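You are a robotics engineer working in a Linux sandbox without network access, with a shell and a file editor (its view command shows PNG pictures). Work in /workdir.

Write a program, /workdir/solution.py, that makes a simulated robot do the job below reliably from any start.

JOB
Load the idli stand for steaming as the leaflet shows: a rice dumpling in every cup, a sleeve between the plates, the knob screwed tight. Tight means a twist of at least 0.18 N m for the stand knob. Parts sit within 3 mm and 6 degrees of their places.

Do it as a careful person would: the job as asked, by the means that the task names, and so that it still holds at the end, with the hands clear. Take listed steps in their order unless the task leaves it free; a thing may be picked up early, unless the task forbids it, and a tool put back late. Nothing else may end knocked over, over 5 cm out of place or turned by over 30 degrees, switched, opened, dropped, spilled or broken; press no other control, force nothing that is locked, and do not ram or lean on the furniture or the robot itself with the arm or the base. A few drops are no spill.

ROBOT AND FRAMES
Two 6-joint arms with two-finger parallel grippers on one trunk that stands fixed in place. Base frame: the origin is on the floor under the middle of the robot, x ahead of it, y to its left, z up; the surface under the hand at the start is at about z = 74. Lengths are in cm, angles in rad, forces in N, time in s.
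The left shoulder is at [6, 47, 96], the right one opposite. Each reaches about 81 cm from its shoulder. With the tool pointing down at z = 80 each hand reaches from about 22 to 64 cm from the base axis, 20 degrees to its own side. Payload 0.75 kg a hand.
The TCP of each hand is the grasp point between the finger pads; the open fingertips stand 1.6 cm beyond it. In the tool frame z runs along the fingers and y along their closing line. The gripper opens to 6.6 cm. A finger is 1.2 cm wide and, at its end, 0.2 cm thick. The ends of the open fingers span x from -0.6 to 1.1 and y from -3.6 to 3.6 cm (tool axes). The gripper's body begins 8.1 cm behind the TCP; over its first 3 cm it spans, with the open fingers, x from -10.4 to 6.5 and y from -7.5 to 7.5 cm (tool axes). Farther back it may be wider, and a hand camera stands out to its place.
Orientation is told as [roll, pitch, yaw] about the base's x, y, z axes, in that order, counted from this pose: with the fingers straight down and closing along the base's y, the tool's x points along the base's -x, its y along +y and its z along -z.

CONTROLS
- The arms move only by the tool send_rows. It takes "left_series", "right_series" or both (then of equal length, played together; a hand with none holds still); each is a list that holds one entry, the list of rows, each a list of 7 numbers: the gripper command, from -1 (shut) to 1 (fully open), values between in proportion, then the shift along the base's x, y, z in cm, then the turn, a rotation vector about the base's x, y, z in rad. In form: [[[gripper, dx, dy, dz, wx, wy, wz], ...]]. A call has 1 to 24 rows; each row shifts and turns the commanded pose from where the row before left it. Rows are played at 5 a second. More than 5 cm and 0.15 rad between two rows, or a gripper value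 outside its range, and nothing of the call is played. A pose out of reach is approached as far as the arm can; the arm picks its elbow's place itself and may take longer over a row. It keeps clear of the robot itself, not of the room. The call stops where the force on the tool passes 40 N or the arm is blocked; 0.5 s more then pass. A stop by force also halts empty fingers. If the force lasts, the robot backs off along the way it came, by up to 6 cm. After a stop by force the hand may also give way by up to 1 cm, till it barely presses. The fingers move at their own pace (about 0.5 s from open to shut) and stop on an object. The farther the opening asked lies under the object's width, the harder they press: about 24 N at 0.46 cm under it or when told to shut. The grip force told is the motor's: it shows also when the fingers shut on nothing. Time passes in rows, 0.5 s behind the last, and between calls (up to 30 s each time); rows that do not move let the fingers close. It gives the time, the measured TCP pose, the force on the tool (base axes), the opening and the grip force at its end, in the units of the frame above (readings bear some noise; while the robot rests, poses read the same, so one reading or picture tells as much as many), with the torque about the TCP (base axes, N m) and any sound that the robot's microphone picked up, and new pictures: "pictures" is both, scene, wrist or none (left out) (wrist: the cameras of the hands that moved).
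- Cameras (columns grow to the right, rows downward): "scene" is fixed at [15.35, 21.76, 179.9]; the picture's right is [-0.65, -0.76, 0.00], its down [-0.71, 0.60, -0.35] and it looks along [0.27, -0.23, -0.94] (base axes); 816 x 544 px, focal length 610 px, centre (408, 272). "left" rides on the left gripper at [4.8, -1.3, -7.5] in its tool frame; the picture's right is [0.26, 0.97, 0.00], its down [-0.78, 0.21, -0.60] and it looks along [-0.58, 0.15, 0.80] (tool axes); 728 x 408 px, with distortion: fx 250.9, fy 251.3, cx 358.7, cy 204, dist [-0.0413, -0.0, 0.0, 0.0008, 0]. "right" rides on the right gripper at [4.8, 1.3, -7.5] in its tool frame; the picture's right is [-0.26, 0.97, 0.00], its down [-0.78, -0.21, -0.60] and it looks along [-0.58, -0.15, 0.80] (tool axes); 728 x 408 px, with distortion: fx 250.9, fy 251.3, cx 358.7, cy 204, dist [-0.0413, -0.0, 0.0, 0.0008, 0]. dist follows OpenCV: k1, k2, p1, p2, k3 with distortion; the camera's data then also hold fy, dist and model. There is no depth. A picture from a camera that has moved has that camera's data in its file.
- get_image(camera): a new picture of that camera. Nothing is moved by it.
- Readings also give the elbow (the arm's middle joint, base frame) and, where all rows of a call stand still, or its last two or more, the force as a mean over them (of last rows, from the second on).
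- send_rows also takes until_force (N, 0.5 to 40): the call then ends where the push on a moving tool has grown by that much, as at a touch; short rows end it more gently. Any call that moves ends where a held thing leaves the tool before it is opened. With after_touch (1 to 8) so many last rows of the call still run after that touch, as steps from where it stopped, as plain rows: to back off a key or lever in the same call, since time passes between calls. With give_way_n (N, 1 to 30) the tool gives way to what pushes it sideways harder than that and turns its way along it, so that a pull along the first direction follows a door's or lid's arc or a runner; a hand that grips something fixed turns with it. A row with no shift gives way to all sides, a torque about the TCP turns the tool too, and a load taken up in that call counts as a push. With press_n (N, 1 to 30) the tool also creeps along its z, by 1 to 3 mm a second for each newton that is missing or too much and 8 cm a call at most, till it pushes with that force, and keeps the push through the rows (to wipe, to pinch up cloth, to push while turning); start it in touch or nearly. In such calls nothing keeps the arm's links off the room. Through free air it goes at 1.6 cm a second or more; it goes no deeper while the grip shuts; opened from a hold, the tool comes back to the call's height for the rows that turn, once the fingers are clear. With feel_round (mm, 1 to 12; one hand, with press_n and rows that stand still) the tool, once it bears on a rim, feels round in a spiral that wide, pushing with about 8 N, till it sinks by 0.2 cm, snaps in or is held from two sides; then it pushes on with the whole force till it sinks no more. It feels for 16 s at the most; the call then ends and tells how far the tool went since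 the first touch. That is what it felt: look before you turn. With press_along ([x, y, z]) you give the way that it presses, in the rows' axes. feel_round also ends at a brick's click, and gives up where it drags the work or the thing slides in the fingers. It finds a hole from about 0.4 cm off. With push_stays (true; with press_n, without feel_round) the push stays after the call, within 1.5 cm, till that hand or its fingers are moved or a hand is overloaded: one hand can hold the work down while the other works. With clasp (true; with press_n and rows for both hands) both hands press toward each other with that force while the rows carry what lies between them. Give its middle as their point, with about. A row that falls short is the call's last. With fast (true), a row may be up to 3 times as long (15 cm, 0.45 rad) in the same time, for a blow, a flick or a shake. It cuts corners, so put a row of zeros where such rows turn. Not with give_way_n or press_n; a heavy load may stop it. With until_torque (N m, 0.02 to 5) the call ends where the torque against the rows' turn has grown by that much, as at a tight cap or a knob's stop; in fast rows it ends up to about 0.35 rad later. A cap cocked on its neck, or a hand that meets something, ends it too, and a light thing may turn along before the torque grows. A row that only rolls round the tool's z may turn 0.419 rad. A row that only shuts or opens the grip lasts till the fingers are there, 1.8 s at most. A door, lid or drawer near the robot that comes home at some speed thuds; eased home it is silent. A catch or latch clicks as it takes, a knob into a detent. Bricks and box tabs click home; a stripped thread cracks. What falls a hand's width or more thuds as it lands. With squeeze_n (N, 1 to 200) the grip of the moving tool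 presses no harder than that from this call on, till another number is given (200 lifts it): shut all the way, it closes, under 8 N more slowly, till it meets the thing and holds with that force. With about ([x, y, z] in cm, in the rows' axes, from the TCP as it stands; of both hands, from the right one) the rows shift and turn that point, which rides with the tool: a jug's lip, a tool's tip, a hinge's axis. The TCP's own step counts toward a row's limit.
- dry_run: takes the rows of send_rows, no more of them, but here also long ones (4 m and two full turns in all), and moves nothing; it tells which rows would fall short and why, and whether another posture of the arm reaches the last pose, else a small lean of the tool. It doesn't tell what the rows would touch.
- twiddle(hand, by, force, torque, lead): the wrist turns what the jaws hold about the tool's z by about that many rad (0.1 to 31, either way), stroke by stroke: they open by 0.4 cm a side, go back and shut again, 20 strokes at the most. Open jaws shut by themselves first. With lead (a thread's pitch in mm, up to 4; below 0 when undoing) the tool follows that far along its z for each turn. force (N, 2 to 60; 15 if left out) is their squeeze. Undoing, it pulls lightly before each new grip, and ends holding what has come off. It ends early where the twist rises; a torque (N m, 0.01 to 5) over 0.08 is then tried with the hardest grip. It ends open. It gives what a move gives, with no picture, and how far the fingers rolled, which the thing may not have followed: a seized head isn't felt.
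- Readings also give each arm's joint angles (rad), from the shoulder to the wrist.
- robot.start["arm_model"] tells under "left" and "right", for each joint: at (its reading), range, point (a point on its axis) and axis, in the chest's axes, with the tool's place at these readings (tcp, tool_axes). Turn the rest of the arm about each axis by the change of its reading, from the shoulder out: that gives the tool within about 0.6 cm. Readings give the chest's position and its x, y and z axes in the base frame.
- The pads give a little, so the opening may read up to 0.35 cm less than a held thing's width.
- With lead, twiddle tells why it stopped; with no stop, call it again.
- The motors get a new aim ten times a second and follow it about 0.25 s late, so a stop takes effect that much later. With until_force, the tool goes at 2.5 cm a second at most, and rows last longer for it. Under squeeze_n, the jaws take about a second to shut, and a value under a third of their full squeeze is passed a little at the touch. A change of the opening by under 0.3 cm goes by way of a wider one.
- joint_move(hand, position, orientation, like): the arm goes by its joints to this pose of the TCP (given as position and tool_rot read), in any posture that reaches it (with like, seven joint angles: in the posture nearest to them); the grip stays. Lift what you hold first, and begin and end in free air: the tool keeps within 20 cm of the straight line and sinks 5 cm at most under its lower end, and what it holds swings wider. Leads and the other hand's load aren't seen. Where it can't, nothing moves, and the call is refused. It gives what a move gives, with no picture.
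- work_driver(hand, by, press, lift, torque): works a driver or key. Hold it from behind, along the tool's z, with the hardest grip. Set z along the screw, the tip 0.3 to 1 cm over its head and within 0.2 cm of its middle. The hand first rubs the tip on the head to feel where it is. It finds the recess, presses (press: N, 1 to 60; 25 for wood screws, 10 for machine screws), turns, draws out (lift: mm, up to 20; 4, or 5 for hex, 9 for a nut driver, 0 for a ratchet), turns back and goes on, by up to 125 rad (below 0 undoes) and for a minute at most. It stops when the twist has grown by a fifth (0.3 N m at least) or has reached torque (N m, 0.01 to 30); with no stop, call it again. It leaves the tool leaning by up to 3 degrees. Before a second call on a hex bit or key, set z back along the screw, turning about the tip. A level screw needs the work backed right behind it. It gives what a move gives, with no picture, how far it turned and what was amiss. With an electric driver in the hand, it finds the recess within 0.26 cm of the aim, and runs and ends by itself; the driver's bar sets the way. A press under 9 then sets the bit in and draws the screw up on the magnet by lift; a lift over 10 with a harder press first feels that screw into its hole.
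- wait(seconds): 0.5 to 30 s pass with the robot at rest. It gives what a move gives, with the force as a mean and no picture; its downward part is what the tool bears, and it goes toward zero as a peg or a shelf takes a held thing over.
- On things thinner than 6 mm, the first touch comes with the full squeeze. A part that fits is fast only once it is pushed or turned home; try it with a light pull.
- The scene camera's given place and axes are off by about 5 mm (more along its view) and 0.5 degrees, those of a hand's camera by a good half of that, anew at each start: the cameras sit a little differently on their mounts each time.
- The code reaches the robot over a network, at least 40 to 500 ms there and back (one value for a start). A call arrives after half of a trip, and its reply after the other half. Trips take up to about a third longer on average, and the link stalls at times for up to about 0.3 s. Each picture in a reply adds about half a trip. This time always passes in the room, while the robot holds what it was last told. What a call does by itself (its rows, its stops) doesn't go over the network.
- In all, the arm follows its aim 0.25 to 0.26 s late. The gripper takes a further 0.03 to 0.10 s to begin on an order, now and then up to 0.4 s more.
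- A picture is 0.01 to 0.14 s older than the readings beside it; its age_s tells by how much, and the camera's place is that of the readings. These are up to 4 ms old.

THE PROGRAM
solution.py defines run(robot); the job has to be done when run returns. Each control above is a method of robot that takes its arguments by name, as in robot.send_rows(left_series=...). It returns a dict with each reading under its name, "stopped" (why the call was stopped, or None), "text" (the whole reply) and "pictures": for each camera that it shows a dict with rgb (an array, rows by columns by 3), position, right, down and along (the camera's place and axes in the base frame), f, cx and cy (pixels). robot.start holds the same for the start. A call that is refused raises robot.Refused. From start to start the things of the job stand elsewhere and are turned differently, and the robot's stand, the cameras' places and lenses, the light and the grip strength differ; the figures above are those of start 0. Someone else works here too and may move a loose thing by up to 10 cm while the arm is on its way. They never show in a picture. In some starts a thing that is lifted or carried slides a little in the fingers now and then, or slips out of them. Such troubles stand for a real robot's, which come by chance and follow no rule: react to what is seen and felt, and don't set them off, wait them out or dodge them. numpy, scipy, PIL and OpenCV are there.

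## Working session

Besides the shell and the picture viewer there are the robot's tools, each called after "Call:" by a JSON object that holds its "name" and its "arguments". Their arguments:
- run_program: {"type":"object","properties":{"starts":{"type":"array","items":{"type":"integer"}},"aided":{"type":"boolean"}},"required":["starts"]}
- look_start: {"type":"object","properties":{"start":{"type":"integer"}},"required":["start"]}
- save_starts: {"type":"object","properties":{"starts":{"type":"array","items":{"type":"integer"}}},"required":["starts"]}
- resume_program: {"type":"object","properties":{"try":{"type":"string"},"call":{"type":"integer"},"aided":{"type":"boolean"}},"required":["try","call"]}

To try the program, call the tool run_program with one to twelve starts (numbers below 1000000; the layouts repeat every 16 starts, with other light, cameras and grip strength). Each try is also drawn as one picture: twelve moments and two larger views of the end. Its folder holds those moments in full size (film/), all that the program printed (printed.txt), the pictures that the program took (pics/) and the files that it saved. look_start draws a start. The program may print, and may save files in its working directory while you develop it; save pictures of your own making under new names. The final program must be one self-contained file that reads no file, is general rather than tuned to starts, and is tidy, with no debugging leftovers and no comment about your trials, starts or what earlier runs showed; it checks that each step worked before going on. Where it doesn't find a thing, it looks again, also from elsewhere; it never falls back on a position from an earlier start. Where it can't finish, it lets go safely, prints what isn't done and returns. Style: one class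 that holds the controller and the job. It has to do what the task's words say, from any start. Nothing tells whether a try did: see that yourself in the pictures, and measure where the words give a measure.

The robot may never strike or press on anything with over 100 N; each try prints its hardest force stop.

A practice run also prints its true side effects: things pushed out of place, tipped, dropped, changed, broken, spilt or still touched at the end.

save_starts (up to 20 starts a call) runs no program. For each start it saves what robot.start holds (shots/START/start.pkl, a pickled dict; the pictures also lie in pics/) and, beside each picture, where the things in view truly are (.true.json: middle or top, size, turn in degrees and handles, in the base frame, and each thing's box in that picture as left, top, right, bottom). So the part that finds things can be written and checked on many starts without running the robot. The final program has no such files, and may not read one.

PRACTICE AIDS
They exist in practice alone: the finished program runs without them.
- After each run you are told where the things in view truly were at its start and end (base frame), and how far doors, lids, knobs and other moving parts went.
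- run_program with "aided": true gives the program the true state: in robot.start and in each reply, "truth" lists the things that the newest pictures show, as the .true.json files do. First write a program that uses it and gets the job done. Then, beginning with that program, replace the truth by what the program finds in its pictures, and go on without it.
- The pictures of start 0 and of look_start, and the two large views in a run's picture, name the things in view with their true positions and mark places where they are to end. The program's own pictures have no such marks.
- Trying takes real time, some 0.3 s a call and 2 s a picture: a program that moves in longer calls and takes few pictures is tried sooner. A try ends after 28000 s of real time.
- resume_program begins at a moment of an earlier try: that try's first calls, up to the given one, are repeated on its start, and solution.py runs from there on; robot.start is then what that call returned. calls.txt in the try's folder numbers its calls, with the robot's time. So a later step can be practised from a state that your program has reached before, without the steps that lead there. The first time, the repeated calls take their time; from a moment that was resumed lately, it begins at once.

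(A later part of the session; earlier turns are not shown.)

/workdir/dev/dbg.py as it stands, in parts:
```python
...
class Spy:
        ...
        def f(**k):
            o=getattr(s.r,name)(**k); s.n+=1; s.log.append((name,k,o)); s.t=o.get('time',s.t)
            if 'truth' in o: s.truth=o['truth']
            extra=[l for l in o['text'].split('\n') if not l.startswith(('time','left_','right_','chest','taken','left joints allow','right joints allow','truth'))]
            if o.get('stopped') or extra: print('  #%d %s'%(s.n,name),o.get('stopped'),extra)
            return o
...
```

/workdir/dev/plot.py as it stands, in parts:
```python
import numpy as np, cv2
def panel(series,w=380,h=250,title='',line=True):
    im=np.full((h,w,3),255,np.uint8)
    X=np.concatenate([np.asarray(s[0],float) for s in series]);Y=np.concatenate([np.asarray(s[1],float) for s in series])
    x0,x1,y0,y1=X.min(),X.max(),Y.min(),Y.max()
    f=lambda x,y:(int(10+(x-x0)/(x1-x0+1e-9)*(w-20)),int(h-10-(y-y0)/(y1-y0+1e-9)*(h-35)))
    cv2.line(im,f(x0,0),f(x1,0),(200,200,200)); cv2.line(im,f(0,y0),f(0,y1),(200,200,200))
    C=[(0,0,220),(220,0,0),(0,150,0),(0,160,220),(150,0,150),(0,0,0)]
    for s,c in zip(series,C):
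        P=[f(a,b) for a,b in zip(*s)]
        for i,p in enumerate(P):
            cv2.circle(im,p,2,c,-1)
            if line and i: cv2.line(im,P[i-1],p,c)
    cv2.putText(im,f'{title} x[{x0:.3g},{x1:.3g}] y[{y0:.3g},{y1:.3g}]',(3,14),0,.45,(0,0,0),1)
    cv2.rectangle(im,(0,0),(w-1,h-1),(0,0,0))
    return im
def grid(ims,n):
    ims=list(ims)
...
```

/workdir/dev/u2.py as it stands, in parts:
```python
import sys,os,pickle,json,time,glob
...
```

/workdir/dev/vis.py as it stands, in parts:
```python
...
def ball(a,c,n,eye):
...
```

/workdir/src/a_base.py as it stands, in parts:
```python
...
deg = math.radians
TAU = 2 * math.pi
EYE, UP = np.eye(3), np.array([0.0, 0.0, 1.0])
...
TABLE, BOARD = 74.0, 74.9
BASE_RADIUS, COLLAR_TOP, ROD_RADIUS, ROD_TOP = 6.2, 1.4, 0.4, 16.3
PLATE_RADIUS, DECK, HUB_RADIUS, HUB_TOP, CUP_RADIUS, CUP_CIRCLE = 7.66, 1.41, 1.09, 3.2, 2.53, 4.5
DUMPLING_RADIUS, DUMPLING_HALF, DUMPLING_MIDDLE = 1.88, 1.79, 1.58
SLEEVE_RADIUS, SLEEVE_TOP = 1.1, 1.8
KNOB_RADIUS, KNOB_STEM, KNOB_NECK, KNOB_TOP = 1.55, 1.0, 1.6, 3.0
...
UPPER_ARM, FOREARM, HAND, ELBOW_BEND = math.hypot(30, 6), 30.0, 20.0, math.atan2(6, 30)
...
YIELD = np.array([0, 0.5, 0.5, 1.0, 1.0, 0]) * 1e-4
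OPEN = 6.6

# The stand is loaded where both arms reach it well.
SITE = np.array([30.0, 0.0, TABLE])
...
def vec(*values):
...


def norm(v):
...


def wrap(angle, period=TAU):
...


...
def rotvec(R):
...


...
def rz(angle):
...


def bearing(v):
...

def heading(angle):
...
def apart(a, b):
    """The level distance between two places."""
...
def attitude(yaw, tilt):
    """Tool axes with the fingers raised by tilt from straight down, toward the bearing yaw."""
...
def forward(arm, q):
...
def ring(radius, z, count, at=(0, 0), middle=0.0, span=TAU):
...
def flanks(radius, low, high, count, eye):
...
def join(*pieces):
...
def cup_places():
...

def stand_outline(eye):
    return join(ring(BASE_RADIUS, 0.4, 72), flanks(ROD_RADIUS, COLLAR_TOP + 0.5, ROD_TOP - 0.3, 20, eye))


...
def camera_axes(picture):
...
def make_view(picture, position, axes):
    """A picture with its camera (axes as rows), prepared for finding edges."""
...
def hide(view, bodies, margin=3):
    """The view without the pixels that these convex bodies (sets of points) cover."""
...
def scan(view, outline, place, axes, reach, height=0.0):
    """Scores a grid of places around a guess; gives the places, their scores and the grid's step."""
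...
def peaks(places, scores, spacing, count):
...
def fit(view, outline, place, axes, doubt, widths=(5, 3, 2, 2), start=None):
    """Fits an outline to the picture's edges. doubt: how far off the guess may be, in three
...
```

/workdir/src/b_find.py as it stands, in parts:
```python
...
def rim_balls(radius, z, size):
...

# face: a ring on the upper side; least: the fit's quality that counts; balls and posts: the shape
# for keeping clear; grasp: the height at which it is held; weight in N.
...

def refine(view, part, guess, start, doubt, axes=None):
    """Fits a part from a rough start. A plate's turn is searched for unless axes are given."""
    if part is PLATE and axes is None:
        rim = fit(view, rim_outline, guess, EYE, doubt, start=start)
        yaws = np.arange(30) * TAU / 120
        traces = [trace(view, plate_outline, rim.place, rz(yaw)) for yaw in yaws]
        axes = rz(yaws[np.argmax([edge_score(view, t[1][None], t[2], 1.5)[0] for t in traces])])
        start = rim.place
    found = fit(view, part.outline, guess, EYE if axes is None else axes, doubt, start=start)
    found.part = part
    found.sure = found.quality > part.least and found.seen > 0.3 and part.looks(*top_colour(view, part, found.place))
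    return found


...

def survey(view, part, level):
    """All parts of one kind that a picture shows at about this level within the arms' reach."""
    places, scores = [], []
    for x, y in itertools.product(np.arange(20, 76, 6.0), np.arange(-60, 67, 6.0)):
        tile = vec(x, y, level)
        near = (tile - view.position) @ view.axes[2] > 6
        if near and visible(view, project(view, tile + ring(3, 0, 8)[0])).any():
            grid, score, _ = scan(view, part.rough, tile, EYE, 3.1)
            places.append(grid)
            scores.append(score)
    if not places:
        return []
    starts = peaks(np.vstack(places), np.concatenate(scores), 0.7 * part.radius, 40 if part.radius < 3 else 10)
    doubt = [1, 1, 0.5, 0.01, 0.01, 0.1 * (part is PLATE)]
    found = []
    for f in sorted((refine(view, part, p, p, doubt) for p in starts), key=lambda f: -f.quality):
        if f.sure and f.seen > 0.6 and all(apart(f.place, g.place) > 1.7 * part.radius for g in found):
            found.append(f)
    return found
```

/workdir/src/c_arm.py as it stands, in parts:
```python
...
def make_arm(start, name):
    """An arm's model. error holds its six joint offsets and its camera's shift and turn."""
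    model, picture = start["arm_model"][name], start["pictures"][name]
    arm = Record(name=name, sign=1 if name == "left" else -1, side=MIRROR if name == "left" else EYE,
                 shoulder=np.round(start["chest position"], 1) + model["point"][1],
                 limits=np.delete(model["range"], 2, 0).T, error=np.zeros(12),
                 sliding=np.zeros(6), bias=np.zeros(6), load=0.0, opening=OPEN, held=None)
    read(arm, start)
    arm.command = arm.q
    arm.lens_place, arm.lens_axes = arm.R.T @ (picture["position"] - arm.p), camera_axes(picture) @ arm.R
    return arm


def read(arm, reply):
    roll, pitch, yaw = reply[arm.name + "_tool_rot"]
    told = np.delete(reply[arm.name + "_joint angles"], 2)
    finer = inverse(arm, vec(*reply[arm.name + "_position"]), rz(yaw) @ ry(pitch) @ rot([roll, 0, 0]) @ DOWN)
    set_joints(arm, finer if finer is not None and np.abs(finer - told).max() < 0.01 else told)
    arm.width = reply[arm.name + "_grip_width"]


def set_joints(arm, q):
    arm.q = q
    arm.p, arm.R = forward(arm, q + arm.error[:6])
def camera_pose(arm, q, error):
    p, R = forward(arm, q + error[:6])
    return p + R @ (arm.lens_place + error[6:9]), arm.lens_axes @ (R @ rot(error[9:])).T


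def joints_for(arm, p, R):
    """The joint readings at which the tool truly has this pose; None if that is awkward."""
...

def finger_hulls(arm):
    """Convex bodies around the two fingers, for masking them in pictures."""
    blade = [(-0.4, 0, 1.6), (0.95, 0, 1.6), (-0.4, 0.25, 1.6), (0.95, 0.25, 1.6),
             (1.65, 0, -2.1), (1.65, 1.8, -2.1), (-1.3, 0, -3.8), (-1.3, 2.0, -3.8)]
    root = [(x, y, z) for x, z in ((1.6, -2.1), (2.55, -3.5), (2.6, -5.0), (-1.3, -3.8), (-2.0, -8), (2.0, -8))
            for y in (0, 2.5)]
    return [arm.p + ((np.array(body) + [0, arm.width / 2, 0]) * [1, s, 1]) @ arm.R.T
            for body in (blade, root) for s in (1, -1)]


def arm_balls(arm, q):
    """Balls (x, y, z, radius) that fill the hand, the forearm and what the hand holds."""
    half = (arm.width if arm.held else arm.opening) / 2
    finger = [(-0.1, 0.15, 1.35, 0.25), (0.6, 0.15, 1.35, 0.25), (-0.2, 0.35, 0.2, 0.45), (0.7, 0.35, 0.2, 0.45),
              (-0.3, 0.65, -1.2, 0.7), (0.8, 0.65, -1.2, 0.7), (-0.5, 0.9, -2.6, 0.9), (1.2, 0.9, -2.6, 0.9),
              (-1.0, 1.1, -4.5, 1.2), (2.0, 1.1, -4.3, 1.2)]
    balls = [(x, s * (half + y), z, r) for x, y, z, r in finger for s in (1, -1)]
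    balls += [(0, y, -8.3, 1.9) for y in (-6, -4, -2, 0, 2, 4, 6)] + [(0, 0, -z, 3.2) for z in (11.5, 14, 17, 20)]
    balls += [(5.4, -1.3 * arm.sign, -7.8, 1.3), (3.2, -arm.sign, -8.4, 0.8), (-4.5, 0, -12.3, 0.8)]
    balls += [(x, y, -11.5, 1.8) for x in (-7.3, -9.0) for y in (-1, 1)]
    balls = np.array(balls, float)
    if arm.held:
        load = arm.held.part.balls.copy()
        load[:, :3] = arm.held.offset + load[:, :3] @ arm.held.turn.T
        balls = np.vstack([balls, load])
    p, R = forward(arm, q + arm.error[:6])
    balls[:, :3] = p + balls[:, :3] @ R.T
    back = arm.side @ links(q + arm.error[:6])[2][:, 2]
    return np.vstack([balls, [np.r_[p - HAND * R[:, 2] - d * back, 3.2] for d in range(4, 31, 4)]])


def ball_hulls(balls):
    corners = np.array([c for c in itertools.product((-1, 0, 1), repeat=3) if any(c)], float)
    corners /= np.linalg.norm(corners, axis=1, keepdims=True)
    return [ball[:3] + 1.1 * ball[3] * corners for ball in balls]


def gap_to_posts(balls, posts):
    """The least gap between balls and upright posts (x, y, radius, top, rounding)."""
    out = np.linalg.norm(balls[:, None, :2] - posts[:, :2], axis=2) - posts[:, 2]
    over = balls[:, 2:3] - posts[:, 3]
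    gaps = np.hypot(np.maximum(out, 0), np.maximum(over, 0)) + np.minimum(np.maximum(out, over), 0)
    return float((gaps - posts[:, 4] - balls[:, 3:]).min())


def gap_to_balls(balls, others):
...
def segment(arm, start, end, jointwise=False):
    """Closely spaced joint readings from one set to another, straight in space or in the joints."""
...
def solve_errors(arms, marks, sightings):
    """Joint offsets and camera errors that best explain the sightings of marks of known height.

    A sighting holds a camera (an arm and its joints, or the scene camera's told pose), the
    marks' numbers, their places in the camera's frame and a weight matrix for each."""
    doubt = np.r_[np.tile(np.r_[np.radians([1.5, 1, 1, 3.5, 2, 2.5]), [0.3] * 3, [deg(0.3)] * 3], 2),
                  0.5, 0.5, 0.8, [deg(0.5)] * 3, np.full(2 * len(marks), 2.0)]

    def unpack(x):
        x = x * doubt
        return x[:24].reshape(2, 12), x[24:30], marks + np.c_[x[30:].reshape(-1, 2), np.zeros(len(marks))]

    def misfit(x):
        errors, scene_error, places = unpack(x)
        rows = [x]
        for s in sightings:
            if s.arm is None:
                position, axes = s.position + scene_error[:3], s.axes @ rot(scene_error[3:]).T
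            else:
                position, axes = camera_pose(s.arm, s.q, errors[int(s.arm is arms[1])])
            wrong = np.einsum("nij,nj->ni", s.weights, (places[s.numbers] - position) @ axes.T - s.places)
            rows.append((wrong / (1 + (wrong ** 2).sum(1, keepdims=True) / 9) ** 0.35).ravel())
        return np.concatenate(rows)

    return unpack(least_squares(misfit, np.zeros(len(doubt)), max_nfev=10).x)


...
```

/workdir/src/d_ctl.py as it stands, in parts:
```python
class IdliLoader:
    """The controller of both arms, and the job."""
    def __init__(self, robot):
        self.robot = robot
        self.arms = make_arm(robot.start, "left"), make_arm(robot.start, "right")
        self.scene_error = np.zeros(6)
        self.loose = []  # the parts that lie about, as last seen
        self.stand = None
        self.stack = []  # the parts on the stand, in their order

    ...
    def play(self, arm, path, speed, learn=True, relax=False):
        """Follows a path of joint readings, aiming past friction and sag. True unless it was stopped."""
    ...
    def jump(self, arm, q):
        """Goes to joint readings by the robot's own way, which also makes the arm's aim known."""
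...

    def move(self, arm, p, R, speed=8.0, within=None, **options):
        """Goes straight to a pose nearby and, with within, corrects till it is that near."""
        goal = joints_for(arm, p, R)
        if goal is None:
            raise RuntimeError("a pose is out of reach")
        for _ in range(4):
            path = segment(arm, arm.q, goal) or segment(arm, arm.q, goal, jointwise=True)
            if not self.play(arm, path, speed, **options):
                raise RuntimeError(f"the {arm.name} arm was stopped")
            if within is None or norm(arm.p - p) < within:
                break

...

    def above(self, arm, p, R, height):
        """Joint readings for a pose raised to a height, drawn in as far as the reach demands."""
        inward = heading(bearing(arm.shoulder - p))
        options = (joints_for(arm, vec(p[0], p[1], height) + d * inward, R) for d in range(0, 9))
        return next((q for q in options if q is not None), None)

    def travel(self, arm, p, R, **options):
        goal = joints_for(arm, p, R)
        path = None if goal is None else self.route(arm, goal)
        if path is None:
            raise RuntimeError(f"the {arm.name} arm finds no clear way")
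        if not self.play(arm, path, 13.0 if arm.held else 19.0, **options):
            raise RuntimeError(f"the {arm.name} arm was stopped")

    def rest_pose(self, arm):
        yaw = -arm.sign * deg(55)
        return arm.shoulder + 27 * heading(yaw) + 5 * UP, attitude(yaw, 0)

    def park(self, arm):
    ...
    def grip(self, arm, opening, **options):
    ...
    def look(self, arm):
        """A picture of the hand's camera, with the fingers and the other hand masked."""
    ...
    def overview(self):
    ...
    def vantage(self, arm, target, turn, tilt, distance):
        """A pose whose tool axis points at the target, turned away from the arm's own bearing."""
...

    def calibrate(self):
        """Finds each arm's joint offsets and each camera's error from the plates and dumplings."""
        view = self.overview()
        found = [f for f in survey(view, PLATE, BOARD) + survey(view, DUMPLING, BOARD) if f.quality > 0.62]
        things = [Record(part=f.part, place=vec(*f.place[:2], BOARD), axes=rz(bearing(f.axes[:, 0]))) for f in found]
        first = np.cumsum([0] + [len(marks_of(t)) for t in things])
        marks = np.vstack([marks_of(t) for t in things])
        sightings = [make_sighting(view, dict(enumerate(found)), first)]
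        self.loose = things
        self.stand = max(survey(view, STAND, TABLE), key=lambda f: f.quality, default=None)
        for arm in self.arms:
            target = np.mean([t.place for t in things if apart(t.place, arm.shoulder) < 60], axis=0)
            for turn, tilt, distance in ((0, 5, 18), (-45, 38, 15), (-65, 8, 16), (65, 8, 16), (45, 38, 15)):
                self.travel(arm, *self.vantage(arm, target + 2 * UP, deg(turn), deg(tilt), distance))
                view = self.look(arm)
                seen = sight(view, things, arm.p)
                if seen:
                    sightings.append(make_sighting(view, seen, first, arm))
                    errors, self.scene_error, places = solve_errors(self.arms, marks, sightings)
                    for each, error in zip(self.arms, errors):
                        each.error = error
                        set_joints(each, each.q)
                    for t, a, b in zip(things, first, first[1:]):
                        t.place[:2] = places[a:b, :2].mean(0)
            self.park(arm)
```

```bash
cd /workdir && python3 - <<'E'
s=open('src/a_base.py').read()
s=s.replace('''def stand_outline(eye):
    return join(ring(BASE_RADIUS, 0.4, 72), flanks(ROD_RADIUS, COLLAR_TOP + 0.5, ROD_TOP - 0.3, 20, eye))
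''','''def rod_outline(eye):
    return flanks(ROD_RADIUS, COLLAR_TOP + 0.5, ROD_TOP - 1.2, 30, eye)


def stand_outline(eye):
    return join(ring(BASE_RADIUS, 0.4, 72), rod_outline(eye))


def finger_outline(eye):
    """The inner, end and outer edges of both open fingers, in the tool's frame."""
    corners = np.array([(-1.785, 0.45, -3.0), (-0.145, 0, 1.505), (0.85, 0.03, 1.595), (1.425, 1.535, -1.5)])
    fingers = [(corners + [0, OPEN / 2, 0]) * [1, s, 1] for s in (1, -1)]
    return join(*[(np.linspace(a, b, count + 2)[1:-1], np.tile((b - a) / norm(b - a), (count, 1)))
                  for finger in fingers for a, b, count in zip(finger, finger[1:], (14, 6, 12))])
''')
open('src/a_base.py','w').write(s)
s=open('src/c_arm.py').read()
s=s.replace('''    arm.lens_place, arm.lens_axes = arm.R.T @ (picture["position"] - arm.p), camera_axes(picture) @ arm.R
    return arm
''','''    arm.lens_place, arm.lens_axes = arm.R.T @ (picture["position"] - arm.p), camera_axes(picture) @ arm.R
    arm.lens_shift, arm.lens_doubt = measure_mount(make_view(picture, arm.lens_place, arm.lens_axes))
    return arm


def measure_mount(view):
    """How far a hand's camera sits off its told place, by its view of the fingers, and how surely."""
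    places, scores, step = scan(view, finger_outline, np.zeros(3), EYE, 0.9, 0.9)
    best = max((fit(view, finger_outline, np.zeros(3), EYE, [0.3] * 3 + [deg(0.3)] * 3, (5, 4, 3, 2, 2), start)
                for start in peaks(places, scores, 3 * step, 4)), key=lambda f: f.quality)
    if best.quality < 0.6:
        return np.zeros(3), 0.3
    return best.axes.T @ (view.position - best.place) - view.position, 0.06
''')
s=s.replace("R @ (arm.lens_place + error[6:9])","R @ (arm.lens_place + arm.lens_shift + error[6:9])")
s=s.replace('''    doubt = np.r_[np.tile(np.r_[np.radians([1.5, 1, 1, 3.5, 2, 2.5]), [0.3] * 3, [deg(0.3)] * 3], 2),
                  0.5, 0.5, 0.8, [deg(0.5)] * 3, np.full(2 * len(marks), 2.0)]
''','''    doubt = [np.r_[np.radians([1.5, 1, 1, 3.5, 2, 2.5]), [arm.lens_doubt] * 3, [deg(0.3)] * 3] for arm in arms]
    doubt = np.r_[doubt[0], doubt[1], 0.5, 0.5, 0.8, [deg(0.5)] * 3, np.full(2 * len(marks), 2.0)]
''')
open('src/c_arm.py','w').write(s)
E
cat > dev/t7.py <<'E'
import sys; sys.path.insert(0,'/workdir/dev')
from u2 import *
for s in range(16):
    st=pickle.load(open(f'shots/{s}/start.pkl','rb')); t=time.time()
    print(s,*[(a.lens_shift,a.lens_doubt) for a in (make_arm(st,n) for n in ('left','right'))],round(time.time()-t,2))
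E
python3 dev/t7.py
```

```text
0 (array([ 0.33, -0.15, -0.26]), 0.06) (array([ 0.03, -0.2 ,  0.21]), 0.06) 0.49
1 (array([-0.15, -0.06,  0.08]), 0.06) (array([-0.24,  0.09,  0.29]), 0.06) 0.35
2 (array([0.21, 0.04, 0.16]), 0.06) (array([-0.21, -0.04,  0.1 ]), 0.06) 0.34
3 (array([-0.35,  0.17,  0.03]), 0.06) (array([ 0.69,  0.25, -0.58]), 0.06) 0.33
4 (array([-0.16, -0.05,  0.42]), 0.06) (array([ 0.43,  0.04, -0.06]), 0.06) 0.33
5 (array([-0.2 ,  0.05,  0.12]), 0.06) (array([-0.12,  0.18,  0.07]), 0.06) 0.33
6 (array([-0.61,  0.22,  0.1 ]), 0.06) (array([-0.23,  0.07,  0.31]), 0.06) 0.33
7 (array([ 0.07,  0.33, -0.21]), 0.06) (array([-0.14,  0.04,  0.55]), 0.06) 0.33
8 (array([ 0.54, -0.04, -0.31]), 0.06) (array([-0.1 ,  0.17,  0.21]), 0.06) 0.33
9 (array([ 0.3 , -0.11, -0.26]), 0.06) (array([-0.02, -0.29,  0.  ]), 0.06) 0.34
10 (array([ 0.33, -0.06, -0.51]), 0.06) (array([-0.1 ,  0.01, -0.11]), 0.06) 0.34
11 (array([-0.11, -0.02,  0.06]), 0.06) (array([ 0.49,  0.09, -0.49]), 0.06) 0.34
12 (array([-0.1 , -0.13, -0.15]), 0.06) (array([-0.14, -0.14, -0.2 ]), 0.06) 0.36
13 (array([ 0.18,  0.34, -0.39]), 0.06) (array([ 0.08, -0.13,  0.41]), 0.06) 0.33
14 (array([-0.1 , -0.03,  0.04]), 0.06) (array([-0.19, -0.05,  0.47]), 0.06) 0.33
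15 (array([-0.11, -0.12, -0.25]), 0.06) (array([ 0.27,  0.2 , -0.38]), 0.06) 0.33
```

```bash
cd /workdir && python3 - <<'E'
s=open('src/a_base.py').read()
s=s.replace('''OPEN = 6.6
''','''OPEN, HOVER = 6.6, 4.5
''')
s=s.replace('''def rod_outline(eye):
    return flanks(ROD_RADIUS, COLLAR_TOP + 0.5, ROD_TOP - 1.2, 30, eye)


def stand_outline(eye):
    return join(ring(BASE_RADIUS, 0.4, 72), rod_outline(eye))
''','''def stand_outline(eye):
    return join(ring(BASE_RADIUS, 0.4, 72), flanks(ROD_RADIUS, COLLAR_TOP + 0.5, ROD_TOP - 0.3, 20, eye))
''')
open('src/a_base.py','w').write(s)

s=open('src/b_find.py').read()
a=s.index('# face: a ring'); b=s.index('def refine')
s=s[:a]+'''# face: a ring on the upper side; least: the fit's quality that counts; balls and posts: the shape for
# keeping clear; grasp and width: where it is held and how wide it is there; squeeze and weight in N.
STAND = Record(name="stand", count=1, outline=stand_outline, rough=stand_outline, radius=BASE_RADIUS,
               face=(4.5, 0.4), looks=looks_steel, least=0.5, balls=rim_balls(BASE_RADIUS, 0.5, 0.5),
               posts=[(BASE_RADIUS, 0.6, 0), (ROD_RADIUS, ROD_TOP, 0)],
               grasp=12.5, width=2 * ROD_RADIUS, squeeze=200, weight=4.5)
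PLATE = Record(name="plate", count=3, outline=plate_outline, rough=rim_outline, radius=PLATE_RADIUS,
               face=(7.3, DECK), looks=looks_steel, least=0.45, balls=rim_balls(PLATE_RADIUS, 1.0, 1.0),
               posts=[(PLATE_RADIUS, DECK, 0), (HUB_RADIUS, HUB_TOP, 0)],
               grasp=2.75, width=2 * HUB_RADIUS, squeeze=200, weight=1.0)
DUMPLING = Record(name="dumpling", count=12, outline=dumpling_outline, rough=dumpling_outline,
                  radius=DUMPLING_RADIUS, face=(0.7, 2.2), looks=looks_white, least=0.55,
                  balls=np.array([[0, 0, 1.7, 1.8]]), posts=[(0, DUMPLING_MIDDLE, 1.85)],
                  grasp=DUMPLING_MIDDLE, width=3.7, squeeze=5, weight=0.25)
SLEEVE = Record(name="sleeve", count=2, outline=sleeve_outline, rough=sleeve_outline, radius=SLEEVE_RADIUS,
                face=(0.85, SLEEVE_TOP), looks=looks_steel, least=0.5, balls=np.array([[0, 0, 1.1, 1.1]]),
                posts=[(SLEEVE_RADIUS, SLEEVE_TOP, 0)], grasp=1.25, width=2 * SLEEVE_RADIUS, squeeze=200, weight=0.3)
KNOB = Record(name="knob", count=1, outline=knob_outline, rough=knob_outline, radius=KNOB_RADIUS,
              face=(0.8, KNOB_TOP), looks=looks_black, least=0.4, balls=np.array([[0, 0, 1.5, 1.5]]),
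              posts=[(KNOB_RADIUS, KNOB_TOP, 0)], grasp=2.3, width=2 * KNOB_RADIUS, squeeze=200, weight=0.2)


def make_thing(part, place, axes=EYE):
    """A part that stands upright at a place."""
    return Record(part=part, place=np.array(place, float), axes=rz(bearing(axes[:, 0])))


def hulls_of(thing):
    """Convex bodies around a thing, for masking it in pictures."""
    if thing.part is DUMPLING:
        return ball_hulls([np.r_[thing.place + DUMPLING_MIDDLE * UP, DUMPLING_RADIUS]])
    return [thing.place + np.vstack([ring(radius, z, 24)[0] for z in (0, top)]) @ thing.axes.T
            for radius, top, _ in thing.part.posts]


def ball_hulls(balls):
    corners = np.array([c for c in itertools.product((-1, 0, 1), repeat=3) if any(c)], float)
    corners /= np.linalg.norm(corners, axis=1, keepdims=True)
    return [ball[:3] + 1.1 * ball[3] * corners for ball in balls]


'''+s[b:]
s=s.replace('''def survey(view, part, level):''','''def locate_rod(view, foot, low):
    """The top of the stand's rod, judged by its bare length above the height low; None if unseen."""
    def outline(eye):
        return flanks(ROD_RADIUS, low - ROD_TOP + 0.3, -0.1, 40, eye)

    top = foot + ROD_TOP * UP
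    places, scores, step = scan(view, outline, top, EYE, 0.6)
    best = max((fit(view, outline, top, EYE, [0.4, 0.4, 0, 0.004, 0.004, 0], (3, 2, 2), start)
                for start in peaks(places, scores, 3 * step, 3)), key=lambda f: f.quality, default=None)
    return best if best and best.quality > 0.4 else None


def survey(view, part, level):''')
open('src/b_find.py','w').write(s)

s=open('src/c_arm.py').read()
a=s.index('def ball_hulls'); b=s.index('def gap_to_posts')
s=s[:a]+s[b:]
s=s.replace('''def finger_hulls(arm):''','''def grasp_point(thing, R):
    """Where the tool stands when it holds a thing near the fingers' ends with this attitude."""
    pinch = vec(0, 0, 0.7) if R[2, 2] < -0.995 else vec(0.3, 0, 0.4 if thing.part is STAND else 0.9)
    return thing.place + thing.part.grasp * UP - R @ pinch


def in_hand(arm):
    """The held thing where it is now."""
    return Record(part=arm.held.part, place=arm.p + arm.R @ arm.held.offset, axes=arm.R @ arm.held.turn)


def hold(arm, thing):
    """Notes how a thing sits in the hand."""
    arm.held = Record(part=thing.part, offset=arm.R.T @ (thing.place - arm.p), turn=arm.R.T @ thing.axes)
    arm.load = thing.part.weight


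def finger_hulls(arm):''')
s=s.replace("    half = (arm.width if arm.held else arm.opening) / 2\n","    half = (opening or arm.width) / 2\n").replace("def arm_balls(arm, q):","def arm_balls(arm, q, opening=None):")
open('src/c_arm.py','w').write(s)

s=open('src/d_ctl.py').read()
s=s.replace('''        self.arms = make_arm(robot.start, "left"), make_arm(robot.start, "right")
''','''        self.arms = self.left, self.right = make_arm(robot.start, "left"), make_arm(robot.start, "right")
''').replace('''        self.stand = None
''','''        self.misses = []  # what was taken for a part and not found from close by
        self.stand = None
''')
a=s.index('    def move(self'); b=s.index('    def above(self')
s=s[:a]+'''    def follow(self, arm, path, speed, **options):
        if not self.play(arm, path, speed, **options):
            raise RuntimeError(f"the {arm.name} arm was stopped")
        if arm.held and arm.width < 0.6 * arm.held.part.width:
            raise RuntimeError(f"the {arm.held.part.name} slipped out of the fingers")

    def move(self, arm, p, R, speed=8.0, within=None, tries=4, **options):
        """Goes straight to a pose nearby and, with within, corrects till it is that near."""
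        goal = joints_for(arm, p, R)
        if goal is None:
            raise RuntimeError("a pose is out of reach")
        for _ in range(tries):
            self.follow(arm, segment(arm, arm.q, goal) or segment(arm, arm.q, goal, jointwise=True), speed, **options)
            if within is None or norm(arm.p - p) < within:
                break

    def posts(self, but=None):
        things = [t for t in self.loose + self.stack + [self.stand] if t is not None and t is not but]
        return np.array([(0, 0, 200, TABLE, 0)] + [(*t.place[:2], radius, t.place[2] + top, rounding)
                                                   for t in things for radius, top, rounding in t.part.posts])

    def gaps(self, arm, path):
        """For each set of joint readings, how far the arm stays from the parts and the other arm."""
        posts, others = self.posts(), arm_balls(self.other(arm), self.other(arm).q)
        return np.array([min(gap_to_posts(b, posts), gap_to_balls(b, others) - 1.5)
                         for b in (arm_balls(arm, q) for q in path)])

    def route(self, arm, p, R):
        """The lowest clear way to a pose: straight, or up, across and down. None if there is none."""
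        goal = joints_for(arm, p, R)
        if goal is None:
            return None
        ends, wanted = [(arm.p, arm.R), (p, R)], self.gaps(arm, [arm.q, goal])
        best, least = None, -0.5
        for height in [None, *np.arange(max(arm.p[2], p[2]), 112, 2.5)] if wanted[1] > -0.2 else []:
            corners = [arm.q, goal]
            if height is not None:
                corners[1:1] = [self.above(arm, *end, height) for end in ends]
            if any(q is None for q in corners):
                continue
            path = []
            for start, end in zip(corners, corners[1:]):
                straight = segment(arm, start, end) if arm.held or np.abs(end - start).max() < 0.6 else None
                if straight is None and arm.held and arm.held.part is not DUMPLING:
                    break
                path += straight or segment(arm, start, end, jointwise=True)
            else:
                places = np.array([forward(arm, q + arm.error[:6])[0] for q in path])
                needed = np.min([gap - 0.2 + 0.25 * np.linalg.norm(places - end[0], axis=1)
                                 for gap, end in zip(wanted, ends)], axis=0).clip(max=2.0)
                spare = (self.gaps(arm, path) - needed).min()
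                if spare >= 0:
                    return path
                if spare > least:
                    best, least = path, spare
        return best

'''+s[b:]
a=s.index('    def travel(self'); b=s.index('    def rest_pose')
s=s[:a]+'''    def travel(self, arm, p, R):
        path = self.route(arm, p, R)
        if path is None:
            raise RuntimeError(f"the {arm.name} arm finds no clear way")
        self.follow(arm, path, 13.0 if arm.held else 19.0)

'''+s[b:]
s=s.replace('''    def calibrate(self):''','''    def views(self, arm, target, tilt, distance, turns):
        """Pictures of a target from those of these sides (in degrees) that the hand can get to."""
        for turn in turns:
            path = self.route(arm, *self.vantage(arm, target, deg(turn), deg(tilt), distance))
            if path is not None:
                self.follow(arm, path, 19.0, relax=True)
                yield self.look(arm)

    def calibrate(self):''')
s=s.replace("things = [Record(part=f.part, place=vec(*f.place[:2], BOARD), axes=rz(bearing(f.axes[:, 0]))) for f in found]","things = [make_thing(f.part, (*f.place[:2], BOARD), f.axes) for f in found]")
open('src/d_ctl.py','w').write(s)
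E
cat > src/e_job.py <<'E'

    # ------------------------------------------------------------ keeping track of the parts

    def missing(self, part):
        known = self.loose + self.stack + [self.stand] + [arm.held for arm in self.arms]
        return part.count - sum(t is not None and t.part is part for t in known)

    def note(self, view, parts):
        """Adds what a picture shows of the parts whose places are not known."""
        for part in parts:
            for f in survey(view, part, BOARD) if self.missing(part) else []:
                taken = any(apart(f.place, t.place) < t.part.radius + 0.6 * part.radius
                            for t in self.loose + self.stack + [self.stand] if t is not None)
                doubted = sum(t.part is part and apart(f.place, t.place) < 1.5 for t in self.misses) > 1
                near = norm(f.place - view.position) < (32 if part.radius < DUMPLING_RADIUS else 200)
                if self.missing(part) and near and f.place[0] < 71 and not taken and not doubted:
                    self.loose.append(make_thing(part, f.place, f.axes))

    def take_stock(self):
        """Looks over the table with both arms out of the way."""
        for arm in self.arms:
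            self.park(arm)
        view = self.overview()
        self.loose = [t for t in self.loose if t.part in (SLEEVE, KNOB)]
        if not self.stack:
            found = survey(view, STAND, TABLE)
            self.stand = make_thing(STAND, (*found[0].place[:2], TABLE)) if found else self.stand
        self.note(view, (PLATE, DUMPLING))

    def seek(self, part):
        """The loose parts of a kind; if none is known, the hands' cameras search the table."""
        spots = [(self.right, x, y) for x, y in ((62, -20), (60, -8), (60, -32), (46, -12), (44, -32), (30, -18))]
        spots += [(self.left, x, y) for x, y in ((50, 34), (56, 14), (40, 12), (30, 20))]
        for arm, x, y in spots:
            if any(t.part is part for t in self.loose):
                break
            for view in self.views(arm, vec(x, y, BOARD), 35, 13, (25, -25)):
                self.note(view, (PLATE, DUMPLING, KNOB, SLEEVE))
            if arm is self.left:
                self.park(arm)
        found = [t for t in self.loose if t.part is part]
        if not found:
            raise RuntimeError(f"no {part.name} is to be seen")
        return found

    def stack_top(self):
        """The height at which the next part comes to rest on the rod."""
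        return TABLE + COLLAR_TOP + sum({"plate": HUB_TOP, "sleeve": SLEEVE_TOP}.get(t.part.name, 0) for t in self.stack)

    # ------------------------------------------------------------ taking and leaving

    def ease(self, arm, thing, R):
        """How well the hand gets at a thing with this attitude; below 0 where it doesn't."""
        p = grasp_point(thing, R)
        path = [joints_for(arm, p + shift, R) for shift in (0, -2 * R[:, 2], -HOVER * R[:, 2], 3 * UP)]
        if any(q is None for q in path):
            return -9.0
        posts = self.posts(but=thing)
        posts = posts[posts[:, 3] + posts[:, 4] > thing.place[2] + thing.part.grasp]
        gap = min(gap_to_posts(arm_balls(arm, q, thing.part.width + 1.6), posts) for q in path) if len(posts) else 9
        posture = min(min(q[4] for q in path), 0.7) + min(min(q[2] for q in path) - ELBOW_BEND, 0.8)
        return gap - 0.2 if gap < 0.2 else min(gap, 1.3) + posture - 0.1 * abs(path[0][3]) - 0.1 * abs(path[0][5])

    def best_attitude(self, arm, thing, tilts, turns=range(-90, 91, 15)):
        """The easiest attitude for a thing, with its ease."""
        options = [attitude(bearing(thing.place - arm.shoulder) + deg(turn), deg(tilt))
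                   for tilt in tilts for turn in turns]
        return max(((self.ease(arm, thing, R), R) for R in options), key=lambda option: option[0])

    def recognise(self, view, thing):
        """Finds a thing again from close by, on the table or on a board."""
        found = locate(view, thing.part, thing.place, 1.6, 0.6)
        if found:
            level = TABLE if found.place[2] < (TABLE + BOARD) / 2 - 0.1 else BOARD
            ray = found.place - view.position
            found = locate(view, thing.part, found.place + ray * (level - found.place[2]) / ray[2], 0.5, axes=found.axes)
        return found

    def take(self, arm, thing, R):
        """Picks up a loose thing with this attitude."""
        part = thing.part
        self.grip(arm, min(part.width + 2.2, 5.3))
        self.travel(arm, grasp_point(thing, R) - HOVER * R[:, 2], R)
        found = self.recognise(self.look(arm), thing)
        if found is None:
            self.misses.append(thing)
            self.loose = [t for t in self.loose if t is not thing]
            raise RuntimeError(f"the {part.name} is not where it was")
        vars(thing).update(vars(make_thing(part, found.place, found.axes)))
        p = grasp_point(thing, R)
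        self.move(arm, p - 2.5 * R[:, 2], R)
        self.move(arm, p, R, speed=5.0, within=0.15, relax=True)
        self.grip(arm, 0, squeeze_n=part.squeeze)
        self.loose = [t for t in self.loose if t is not thing]
        if abs(arm.width - part.width + 0.1) > 0.4:
            raise RuntimeError(f"the {part.name} was not gripped well")
        hold(arm, thing)
        arm.held.offset[1] = 0
        if thing is self.stand:
            self.stand = None
        self.move(arm, p + 3 * UP, R, speed=6.0, within=0.8)

    def inspect(self, arm):
        """Measures how the held part sits in the fingers; gives the picture."""
        view, expected = self.look(arm), in_hand(arm)
        lean = 0.06 if expected.part is PLATE else 0.03
        found = locate(view, expected.part, expected.place, 0.5, 0.3, lean, expected.axes)
        if found:
            hold(arm, found)
        return view

    def release(self, arm, spare=1.6):
        """Opens the fingers and draws them back along their length."""
        arm.held, arm.load = None, 0.0
        self.grip(arm, min(arm.width + spare, OPEN))
        self.move(arm, arm.p - HOVER * arm.R[:, 2], arm.R, speed=6.0)

    def lower(self, arm, place, R, speed=3.0):
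        """Sets the held thing down on what lies under this place."""
        self.move(arm, place + 0.7 * UP - R @ arm.held.offset, R, speed=speed, within=0.25)
        arm.load = 0.0
        self.move(arm, place - 0.15 * UP - R @ arm.held.offset, R, speed=2.0, learn=False, relax=True)

    def set_aside(self, arm):
        """Puts the held thing on a free patch of the table; gives it."""
        part, tilt = arm.held.part, math.acos(-(UP @ arm.held.turn.T)[2])
        spots = [make_thing(part, (x, arm.sign * y, TABLE)) for x in (30, 33, 27) for y in (22, 28, 34)]
        spot = max(spots, key=lambda s: min([apart(s.place, t.place) - t.part.radius - part.radius
                                             for t in self.loose] + [5]))
        R = self.best_attitude(arm, spot, [math.degrees(tilt)])[1]
        self.travel(arm, spot.place + 3 * UP - R @ arm.held.offset, R)
        self.lower(arm, spot.place, R)
        self.loose.append(make_thing(part, spot.place, in_hand(arm).axes))
        self.release(arm)
        return self.loose[-1]

    # ------------------------------------------------------------ putting parts on the rod

    def misalignment(self, arm):
        """The level shift that brings the held part over the rod, by views of both from two sides."""
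        other, top, sides, offsets = self.other(arm), self.stand.place + ROD_TOP * UP, [], []
        own = [] if arm.held.part is PLATE else [self.inspect(arm)]
        square = [wrap(bearing(arm.R[:, 1]) - bearing(top - other.shoulder), TAU / 2)] if own else []
        turns = [np.clip(math.degrees(s), -40, 40) for s in square] + [-35, 35, 0, -50, 50]
        for view in itertools.chain(own, self.views(other, top, 56, 14 - 3 * len(own), turns)):
            held = in_hand(arm)
            found = locate(view, held.part, held.place, 0.5, 0.3, 0.01, held.axes)
            rod = found and locate_rod(hide(view, hulls_of(found)), self.stand.place, self.stack_top() - TABLE)
            if rod:
                sides.append(heading(bearing(top - view.position) + TAU / 4)[:2])
                offsets.append(sides[-1] @ (rod.place - found.place)[:2])
                if len(sides) > 1 and np.linalg.svd(sides)[1][1] > 0.5:
                    return np.r_[np.linalg.lstsq(np.array(sides), offsets, rcond=None)[0], 0]
        raise RuntimeError("the rod's end is not to be seen from two sides")

    def thread(self, arm, R, depth):
        """Lines the held part up with the rod and slips it on by depth; gives the rod's top as this arm has it."""
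        top = self.stand.place + ROD_TOP * UP
        for _ in range(4):
            self.move(arm, top + 0.6 * UP - R @ arm.held.offset, R, speed=5.0, within=0.15, relax=True)
            shift = self.misalignment(arm)
            top[:2] = (in_hand(arm).place + shift)[:2]
            self.move(arm, top + 0.3 * UP - R @ arm.held.offset, R, speed=2.0, within=0.05, tries=7)
            self.move(arm, top - depth * UP - R @ arm.held.offset, R, speed=1.5, learn=False)
            if in_hand(arm).place[2] < top[2] - 0.6 * depth:
                return top
        raise RuntimeError(f"the {arm.held.part.name} does not go on the rod")

    def slide_on(self, arm, R):
        """Puts the held part on the rod and down on the stack."""
        seat = self.thread(arm, R, 1.3)
        seat[2] = self.stack_top()
        self.lower(arm, seat, R, speed=4.0)
        thing = make_thing(arm.held.part, (*self.stand.place[:2], seat[2]), in_hand(arm).axes)
        self.stack.append(thing)
        self.release(arm)
        return thing

    # ------------------------------------------------------------ the steps of the job

    def place_stand(self):
        """Brings the stand to where both arms reach it."""
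        arm = self.left
        if apart(self.stand.place, SITE) > 4:
            first = self.stand.place.copy()
            self.take(arm, self.stand, self.best_attitude(arm, self.stand, [48], (-30, -40, -20, 30))[1])
            for place in (vec(SITE[0] + 2, first[1], TABLE), SITE):
                R = attitude(bearing(place - arm.shoulder) - deg(30), deg(48))
                self.travel(arm, place + 3 * UP - R @ arm.held.offset, R)
                self.move(arm, place + 3 * UP - R @ arm.held.offset, R, within=0.6)
            self.lower(arm, SITE, R)
            self.stand = make_thing(STAND, SITE)
            self.release(arm, 3.0)
        for view in self.views(arm, self.stand.place + 5 * UP, 40, 18, (-35, 35, 0)):
            found = locate(view, STAND, self.stand.place, 2.0)
            if found:
                self.stand.place[:2] = found.place[:2]
                return
        raise RuntimeError("the stand is not where it should be")

    def add_plate(self):
        arm, top = self.left, self.stand.place + ROD_TOP * UP
        below = [t for t in self.stack if t.part is PLATE]
        plate = min(self.seek(PLATE), key=lambda t: apart(t.place, arm.shoulder))
        seat = make_thing(PLATE, (*top[:2], self.stack_top()))
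        options = []
        for turn, last in itertools.product(range(-90, 91, 10), range(-55, -24, 10)):
            R = attitude(bearing(plate.place - arm.shoulder) + deg(turn), deg(40))
            yaw = bearing(plate.axes[:, 0]) + bearing(top - arm.shoulder) + deg(last) - bearing(R[:, 2])
            wrong = wrap(yaw - bearing(below[-1].axes[:, 0]) - TAU / 8, TAU / 4) if below else 0
            if abs(wrong) < deg(5.1):
                options.append((self.ease(arm, plate, R) - 0.01 * abs(last + 45), R, yaw - wrong))
        _, R, yaw = max(options, key=lambda option: option[0])
        self.take(arm, plate, R)
        yaw_now = bearing(in_hand(arm).axes[:, 0])
        self.travel(arm, top + 2.5 * UP - rz(yaw) @ arm.held.turn.T @ arm.held.offset, rz(yaw) @ arm.held.turn.T)
        self.inspect(arm)
        self.slide_on(arm, rz(yaw) @ arm.held.turn.T)
        self.park(arm)

    def add_dumpling(self, cup):
        arm, plate = self.right, [t for t in self.stack if t.part is PLATE][-1]
        seat = make_thing(DUMPLING, plate.place + plate.axes @ cup + 0.8 * UP)
        leaving = {tilt: self.best_attitude(arm, seat, [tilt]) for tilt in (12, 20, 28, 36)}
        for dumpling in sorted(self.seek(DUMPLING), key=lambda t: -t.place[0]):
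            taking = {tilt: self.best_attitude(arm, dumpling, [tilt]) for tilt in leaving}
            tilt = max(leaving, key=lambda t: min(taking[t][0], leaving[t][0]) - 0.005 * t)
            if min(taking[tilt][0], leaving[tilt][0]) > 0:
                break
        else:
            raise RuntimeError("no dumpling is within reach")
        self.take(arm, dumpling, taking[tilt][1])
        R = leaving[tilt][1]
        self.travel(arm, seat.place + 3 * UP - R @ arm.held.offset, R)
        view = hide(self.inspect(arm), sum((hulls_of(t) for t in self.stack + [in_hand(arm)] if t.part is DUMPLING
                                            and t.place[2] > plate.place[2] - 1), []))
        found = locate(view, PLATE, plate.place, 1.0, 0.2, 0.01, plate.axes)
        if found is None:
            raise RuntimeError("the plate is not where it was")
        plate.axes = rz(bearing(found.axes[:, 0]))
        seat.place = found.place + plate.axes @ cup + 0.8 * UP
        self.move(arm, seat.place - R @ arm.held.offset, R, speed=5.0, within=0.15, relax=True)
        self.release(arm, 0.9)
        seat.place -= 0.6 * UP
        found = locate(self.look(arm), DUMPLING, seat.place, 0.6, 0.3)
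        if found is None:
            raise RuntimeError("the dumpling is not in its cup")
        self.stack.append(seat)

    def add_sleeve(self):
        arm, top = self.right, self.stand.place + ROD_TOP * UP
        options = [(self.best_attitude(arm, t, [42, 48]), t) for t in self.seek(SLEEVE)]
        (_, R), sleeve = max(options, key=lambda option: option[0][0])
        self.take(arm, sleeve, R)
        seat = make_thing(SLEEVE, (*top[:2], self.stack_top()))
        R = attitude(bearing(top - arm.shoulder) + deg(45), math.acos(-R[2, 2]))
        self.travel(arm, top + 2.5 * UP - R @ arm.held.offset, R)
        self.slide_on(arm, R)
        self.park(self.left)

    def add_knob(self):
        arm, top = self.right, self.stand.place + ROD_TOP * UP
        knob = self.seek(KNOB)[0]
        if self.best_attitude(arm, knob, [0])[0] < 0:
            self.take(arm, knob, self.best_attitude(arm, knob, [25, 35, 45])[1])
            knob = self.set_aside(arm)
        self.take(arm, knob, self.best_attitude(arm, knob, [0])[1])
        R = attitude(bearing(top - arm.shoulder) + deg(45), 0)
        self.travel(arm, top + 2.5 * UP - R @ arm.held.offset, R)
        self.thread(arm, R, 0.6)
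E
cat > dev/dbg.py <<'E'


import pickle, traceback, time, os, zlib, base64
np.set_printoptions(precision=2,suppress=True,linewidth=200)
class Spy:
    def __init__(s,robot,n=0): s.r=robot; s.start=robot.start; s.Refused=robot.Refused; s.truth=robot.start.get('truth'); s.n=n; s.t=0; s.last=robot.start; s.tt={}
    def __getattr__(s,name):
        def f(**k):
            o=getattr(s.r,name)(**k); s.n+=1; s.t=o.get('time',s.t)
            if 'left_position' in o: s.last=o
            if 'truth' in o: s.truth=o['truth']
            extra=[l for l in o['text'].split('\n') if not l.startswith(('time','left_','right_','chest','taken','left joints allow','right joints allow','truth'))]
            if o.get('stopped') or extra: print('  #%d %s'%(s.n,name),o.get('stopped'),extra)
            return o
        return f
SPY=[None]; VIEWS={}; FITS=[]; VERBOSE=[True]
def tr(job,name,near=None): return [(*t['centre'],t['yaw'],t['tilt']) for t in job.robot.truth or [] if name in t['name'] and (near is None or apart(t['centre'],near)<9)]
_mv=make_view
def make_view(picture,position,axes):
    v=_mv(picture,position,axes); v.n=SPY[0].n if SPY[0] else 0
    VIEWS[v.n]=(dict({k:picture[k] for k in picture if k!='rgb'},png=cv2.imencode('.png',picture['rgb'])[1]),position,axes); return v
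def _log(view,name,guess,f,extra=()):
    FITS.append((view.n,name,guess,f and (f.place,f.axes,f.quality,f.seen),np.packbits(view.hidden),extra))
    if VERBOSE[0]: print('    #%d %s'%(view.n,name),guess,f and ('d',(f.place-guess).round(2).tolist(),'q %.2f seen %.2f'%(f.quality,f.seen),np.degrees(rotvec(f.axes)).round(1).tolist()))
_loc=locate
def locate(view,part,guess,*a,**k):
    f=_loc(view,part,guess,*a,**k); _log(view,part.name,guess.copy(),f,(a,k)); return f
_rod=locate_rod
def locate_rod(view,foot,low):
    f=_rod(view,foot,low); _log(view,'rod',foot+ROD_TOP*UP,f,low); return f
def _wrap(name,show):
    g=getattr(IdliLoader,name)
    def f(self,*a,**k):
        r=g(self,*a,**k)
        if VERBOSE[0]: show(self,r,*a,**k)
        return r
    setattr(IdliLoader,name,f)
def _mvshow(s,r,arm,p,R,**k):
    if k.get('speed',8)<=5: print('    #%d move'%s.robot.n,arm.name[0],p,'err',arm.p-p,np.degrees(rotvec(arm.R@R.T)).round(1),'F',s.robot.last[arm.name+'_ft_force'],'w',arm.width)
_wrap('move',_mvshow)
_wrap('misalignment',lambda s,r,arm:print('   misalignment',r))
_wrap('take',lambda s,r,arm,t,R:print('   took',t.part.name,t.place,'yaw %.0f tilt %.0f'%(np.degrees(bearing(R[:,2])),np.degrees(math.acos(-R[2,2]))),'w',arm.width,tr(s,t.part.name,t.place)))
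PARTS={p.name:p for p in (STAND,PLATE,DUMPLING,SLEEVE,KNOB)}
def _enc(t): return t and dict(vars(t),part=t.part.name)
def _dec(t): return t and Record(**dict(t,part=PARTS[t['part']]))
def state(x):
    return pickle.dumps(dict(n=x.robot.n,arms=[dict(vars(a),held=_enc(a.held)) for a in x.arms],scene_error=x.scene_error,stand=_enc(x.stand),**{k:[_enc(t) for t in getattr(x,k)] for k in ('loose','stack','misses')}))
def restore(robot,blob):
    d=pickle.loads(blob); x=object.__new__(IdliLoader); x.robot=SPY[0]=Spy(robot,d['n']); x.scene_error=d['scene_error']; x.stand=_dec(d['stand'])
    x.arms=x.left,x.right=tuple(Record(**dict(a,held=_dec(a['held']))) for a in d['arms'])
    for k in ('loose','stack','misses'): setattr(x,k,[_dec(t) for t in d[k]])
    return x
def mark(x,label):
    print('== #%d t=%.0f %s'%(x.robot.n,x.robot.t,label)); open('state_%d.pkl'%x.robot.n,'wb').write(state(x))
def dump(): pickle.dump((VIEWS,FITS),open('fits.pkl','wb'))
E
cat > dev/e6.py <<'E'
def run(robot):
    r=SPY[0]=Spy(robot); x=IdliLoader(r); L,R=x.arms
    try:
        for a in x.arms: x.jump(a,joints_for(a,*x.rest_pose(a)))
        x.calibrate()
        for a in x.arms: print(np.degrees(a.error[:6]),a.lens_shift,a.error[6:9],np.degrees(a.error[9:]))
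        x.take_stock(); print([(t.part.name[0],t.place.round(1).tolist()) for t in x.loose],x.stand.place)
        mark(x,'stand'); x.place_stand(); print(x.stand.place,tr(x,'stand'))
        mark(x,'plate'); x.add_plate(); x.overview(); print(tr(x,'stand'),tr(x,'plate'),x.stack[-1].place,np.degrees(rotvec(x.stack[-1].axes)))
        for cup in cup_places()[:2]:
            mark(x,'dumpling'); x.add_dumpling(cup); print(tr(x,'dumpling',SITE),tr(x,'plate',SITE))
        mark(x,'end')
    except Exception: traceback.print_exc()
    dump()
E
cat > mk.sh <<'E'
#!/bin/bash
# usage: mk.sh experiment.py [state.pkl]
cd /workdir
cat src/[a-y]_*.py dev/dbg.py > solution.py
if [ -n "$2" ]; then python3 -c "import base64,sys;print('BLOB=base64.b64decode(%r)'%base64.b64encode(open('$2','rb').read()))" >> solution.py; fi
cat $1 >> solution.py
python3 -c "import solution"
E
chmod +x mk.sh; ./mk.sh dev/e6.py
```

```text
(no output)
```

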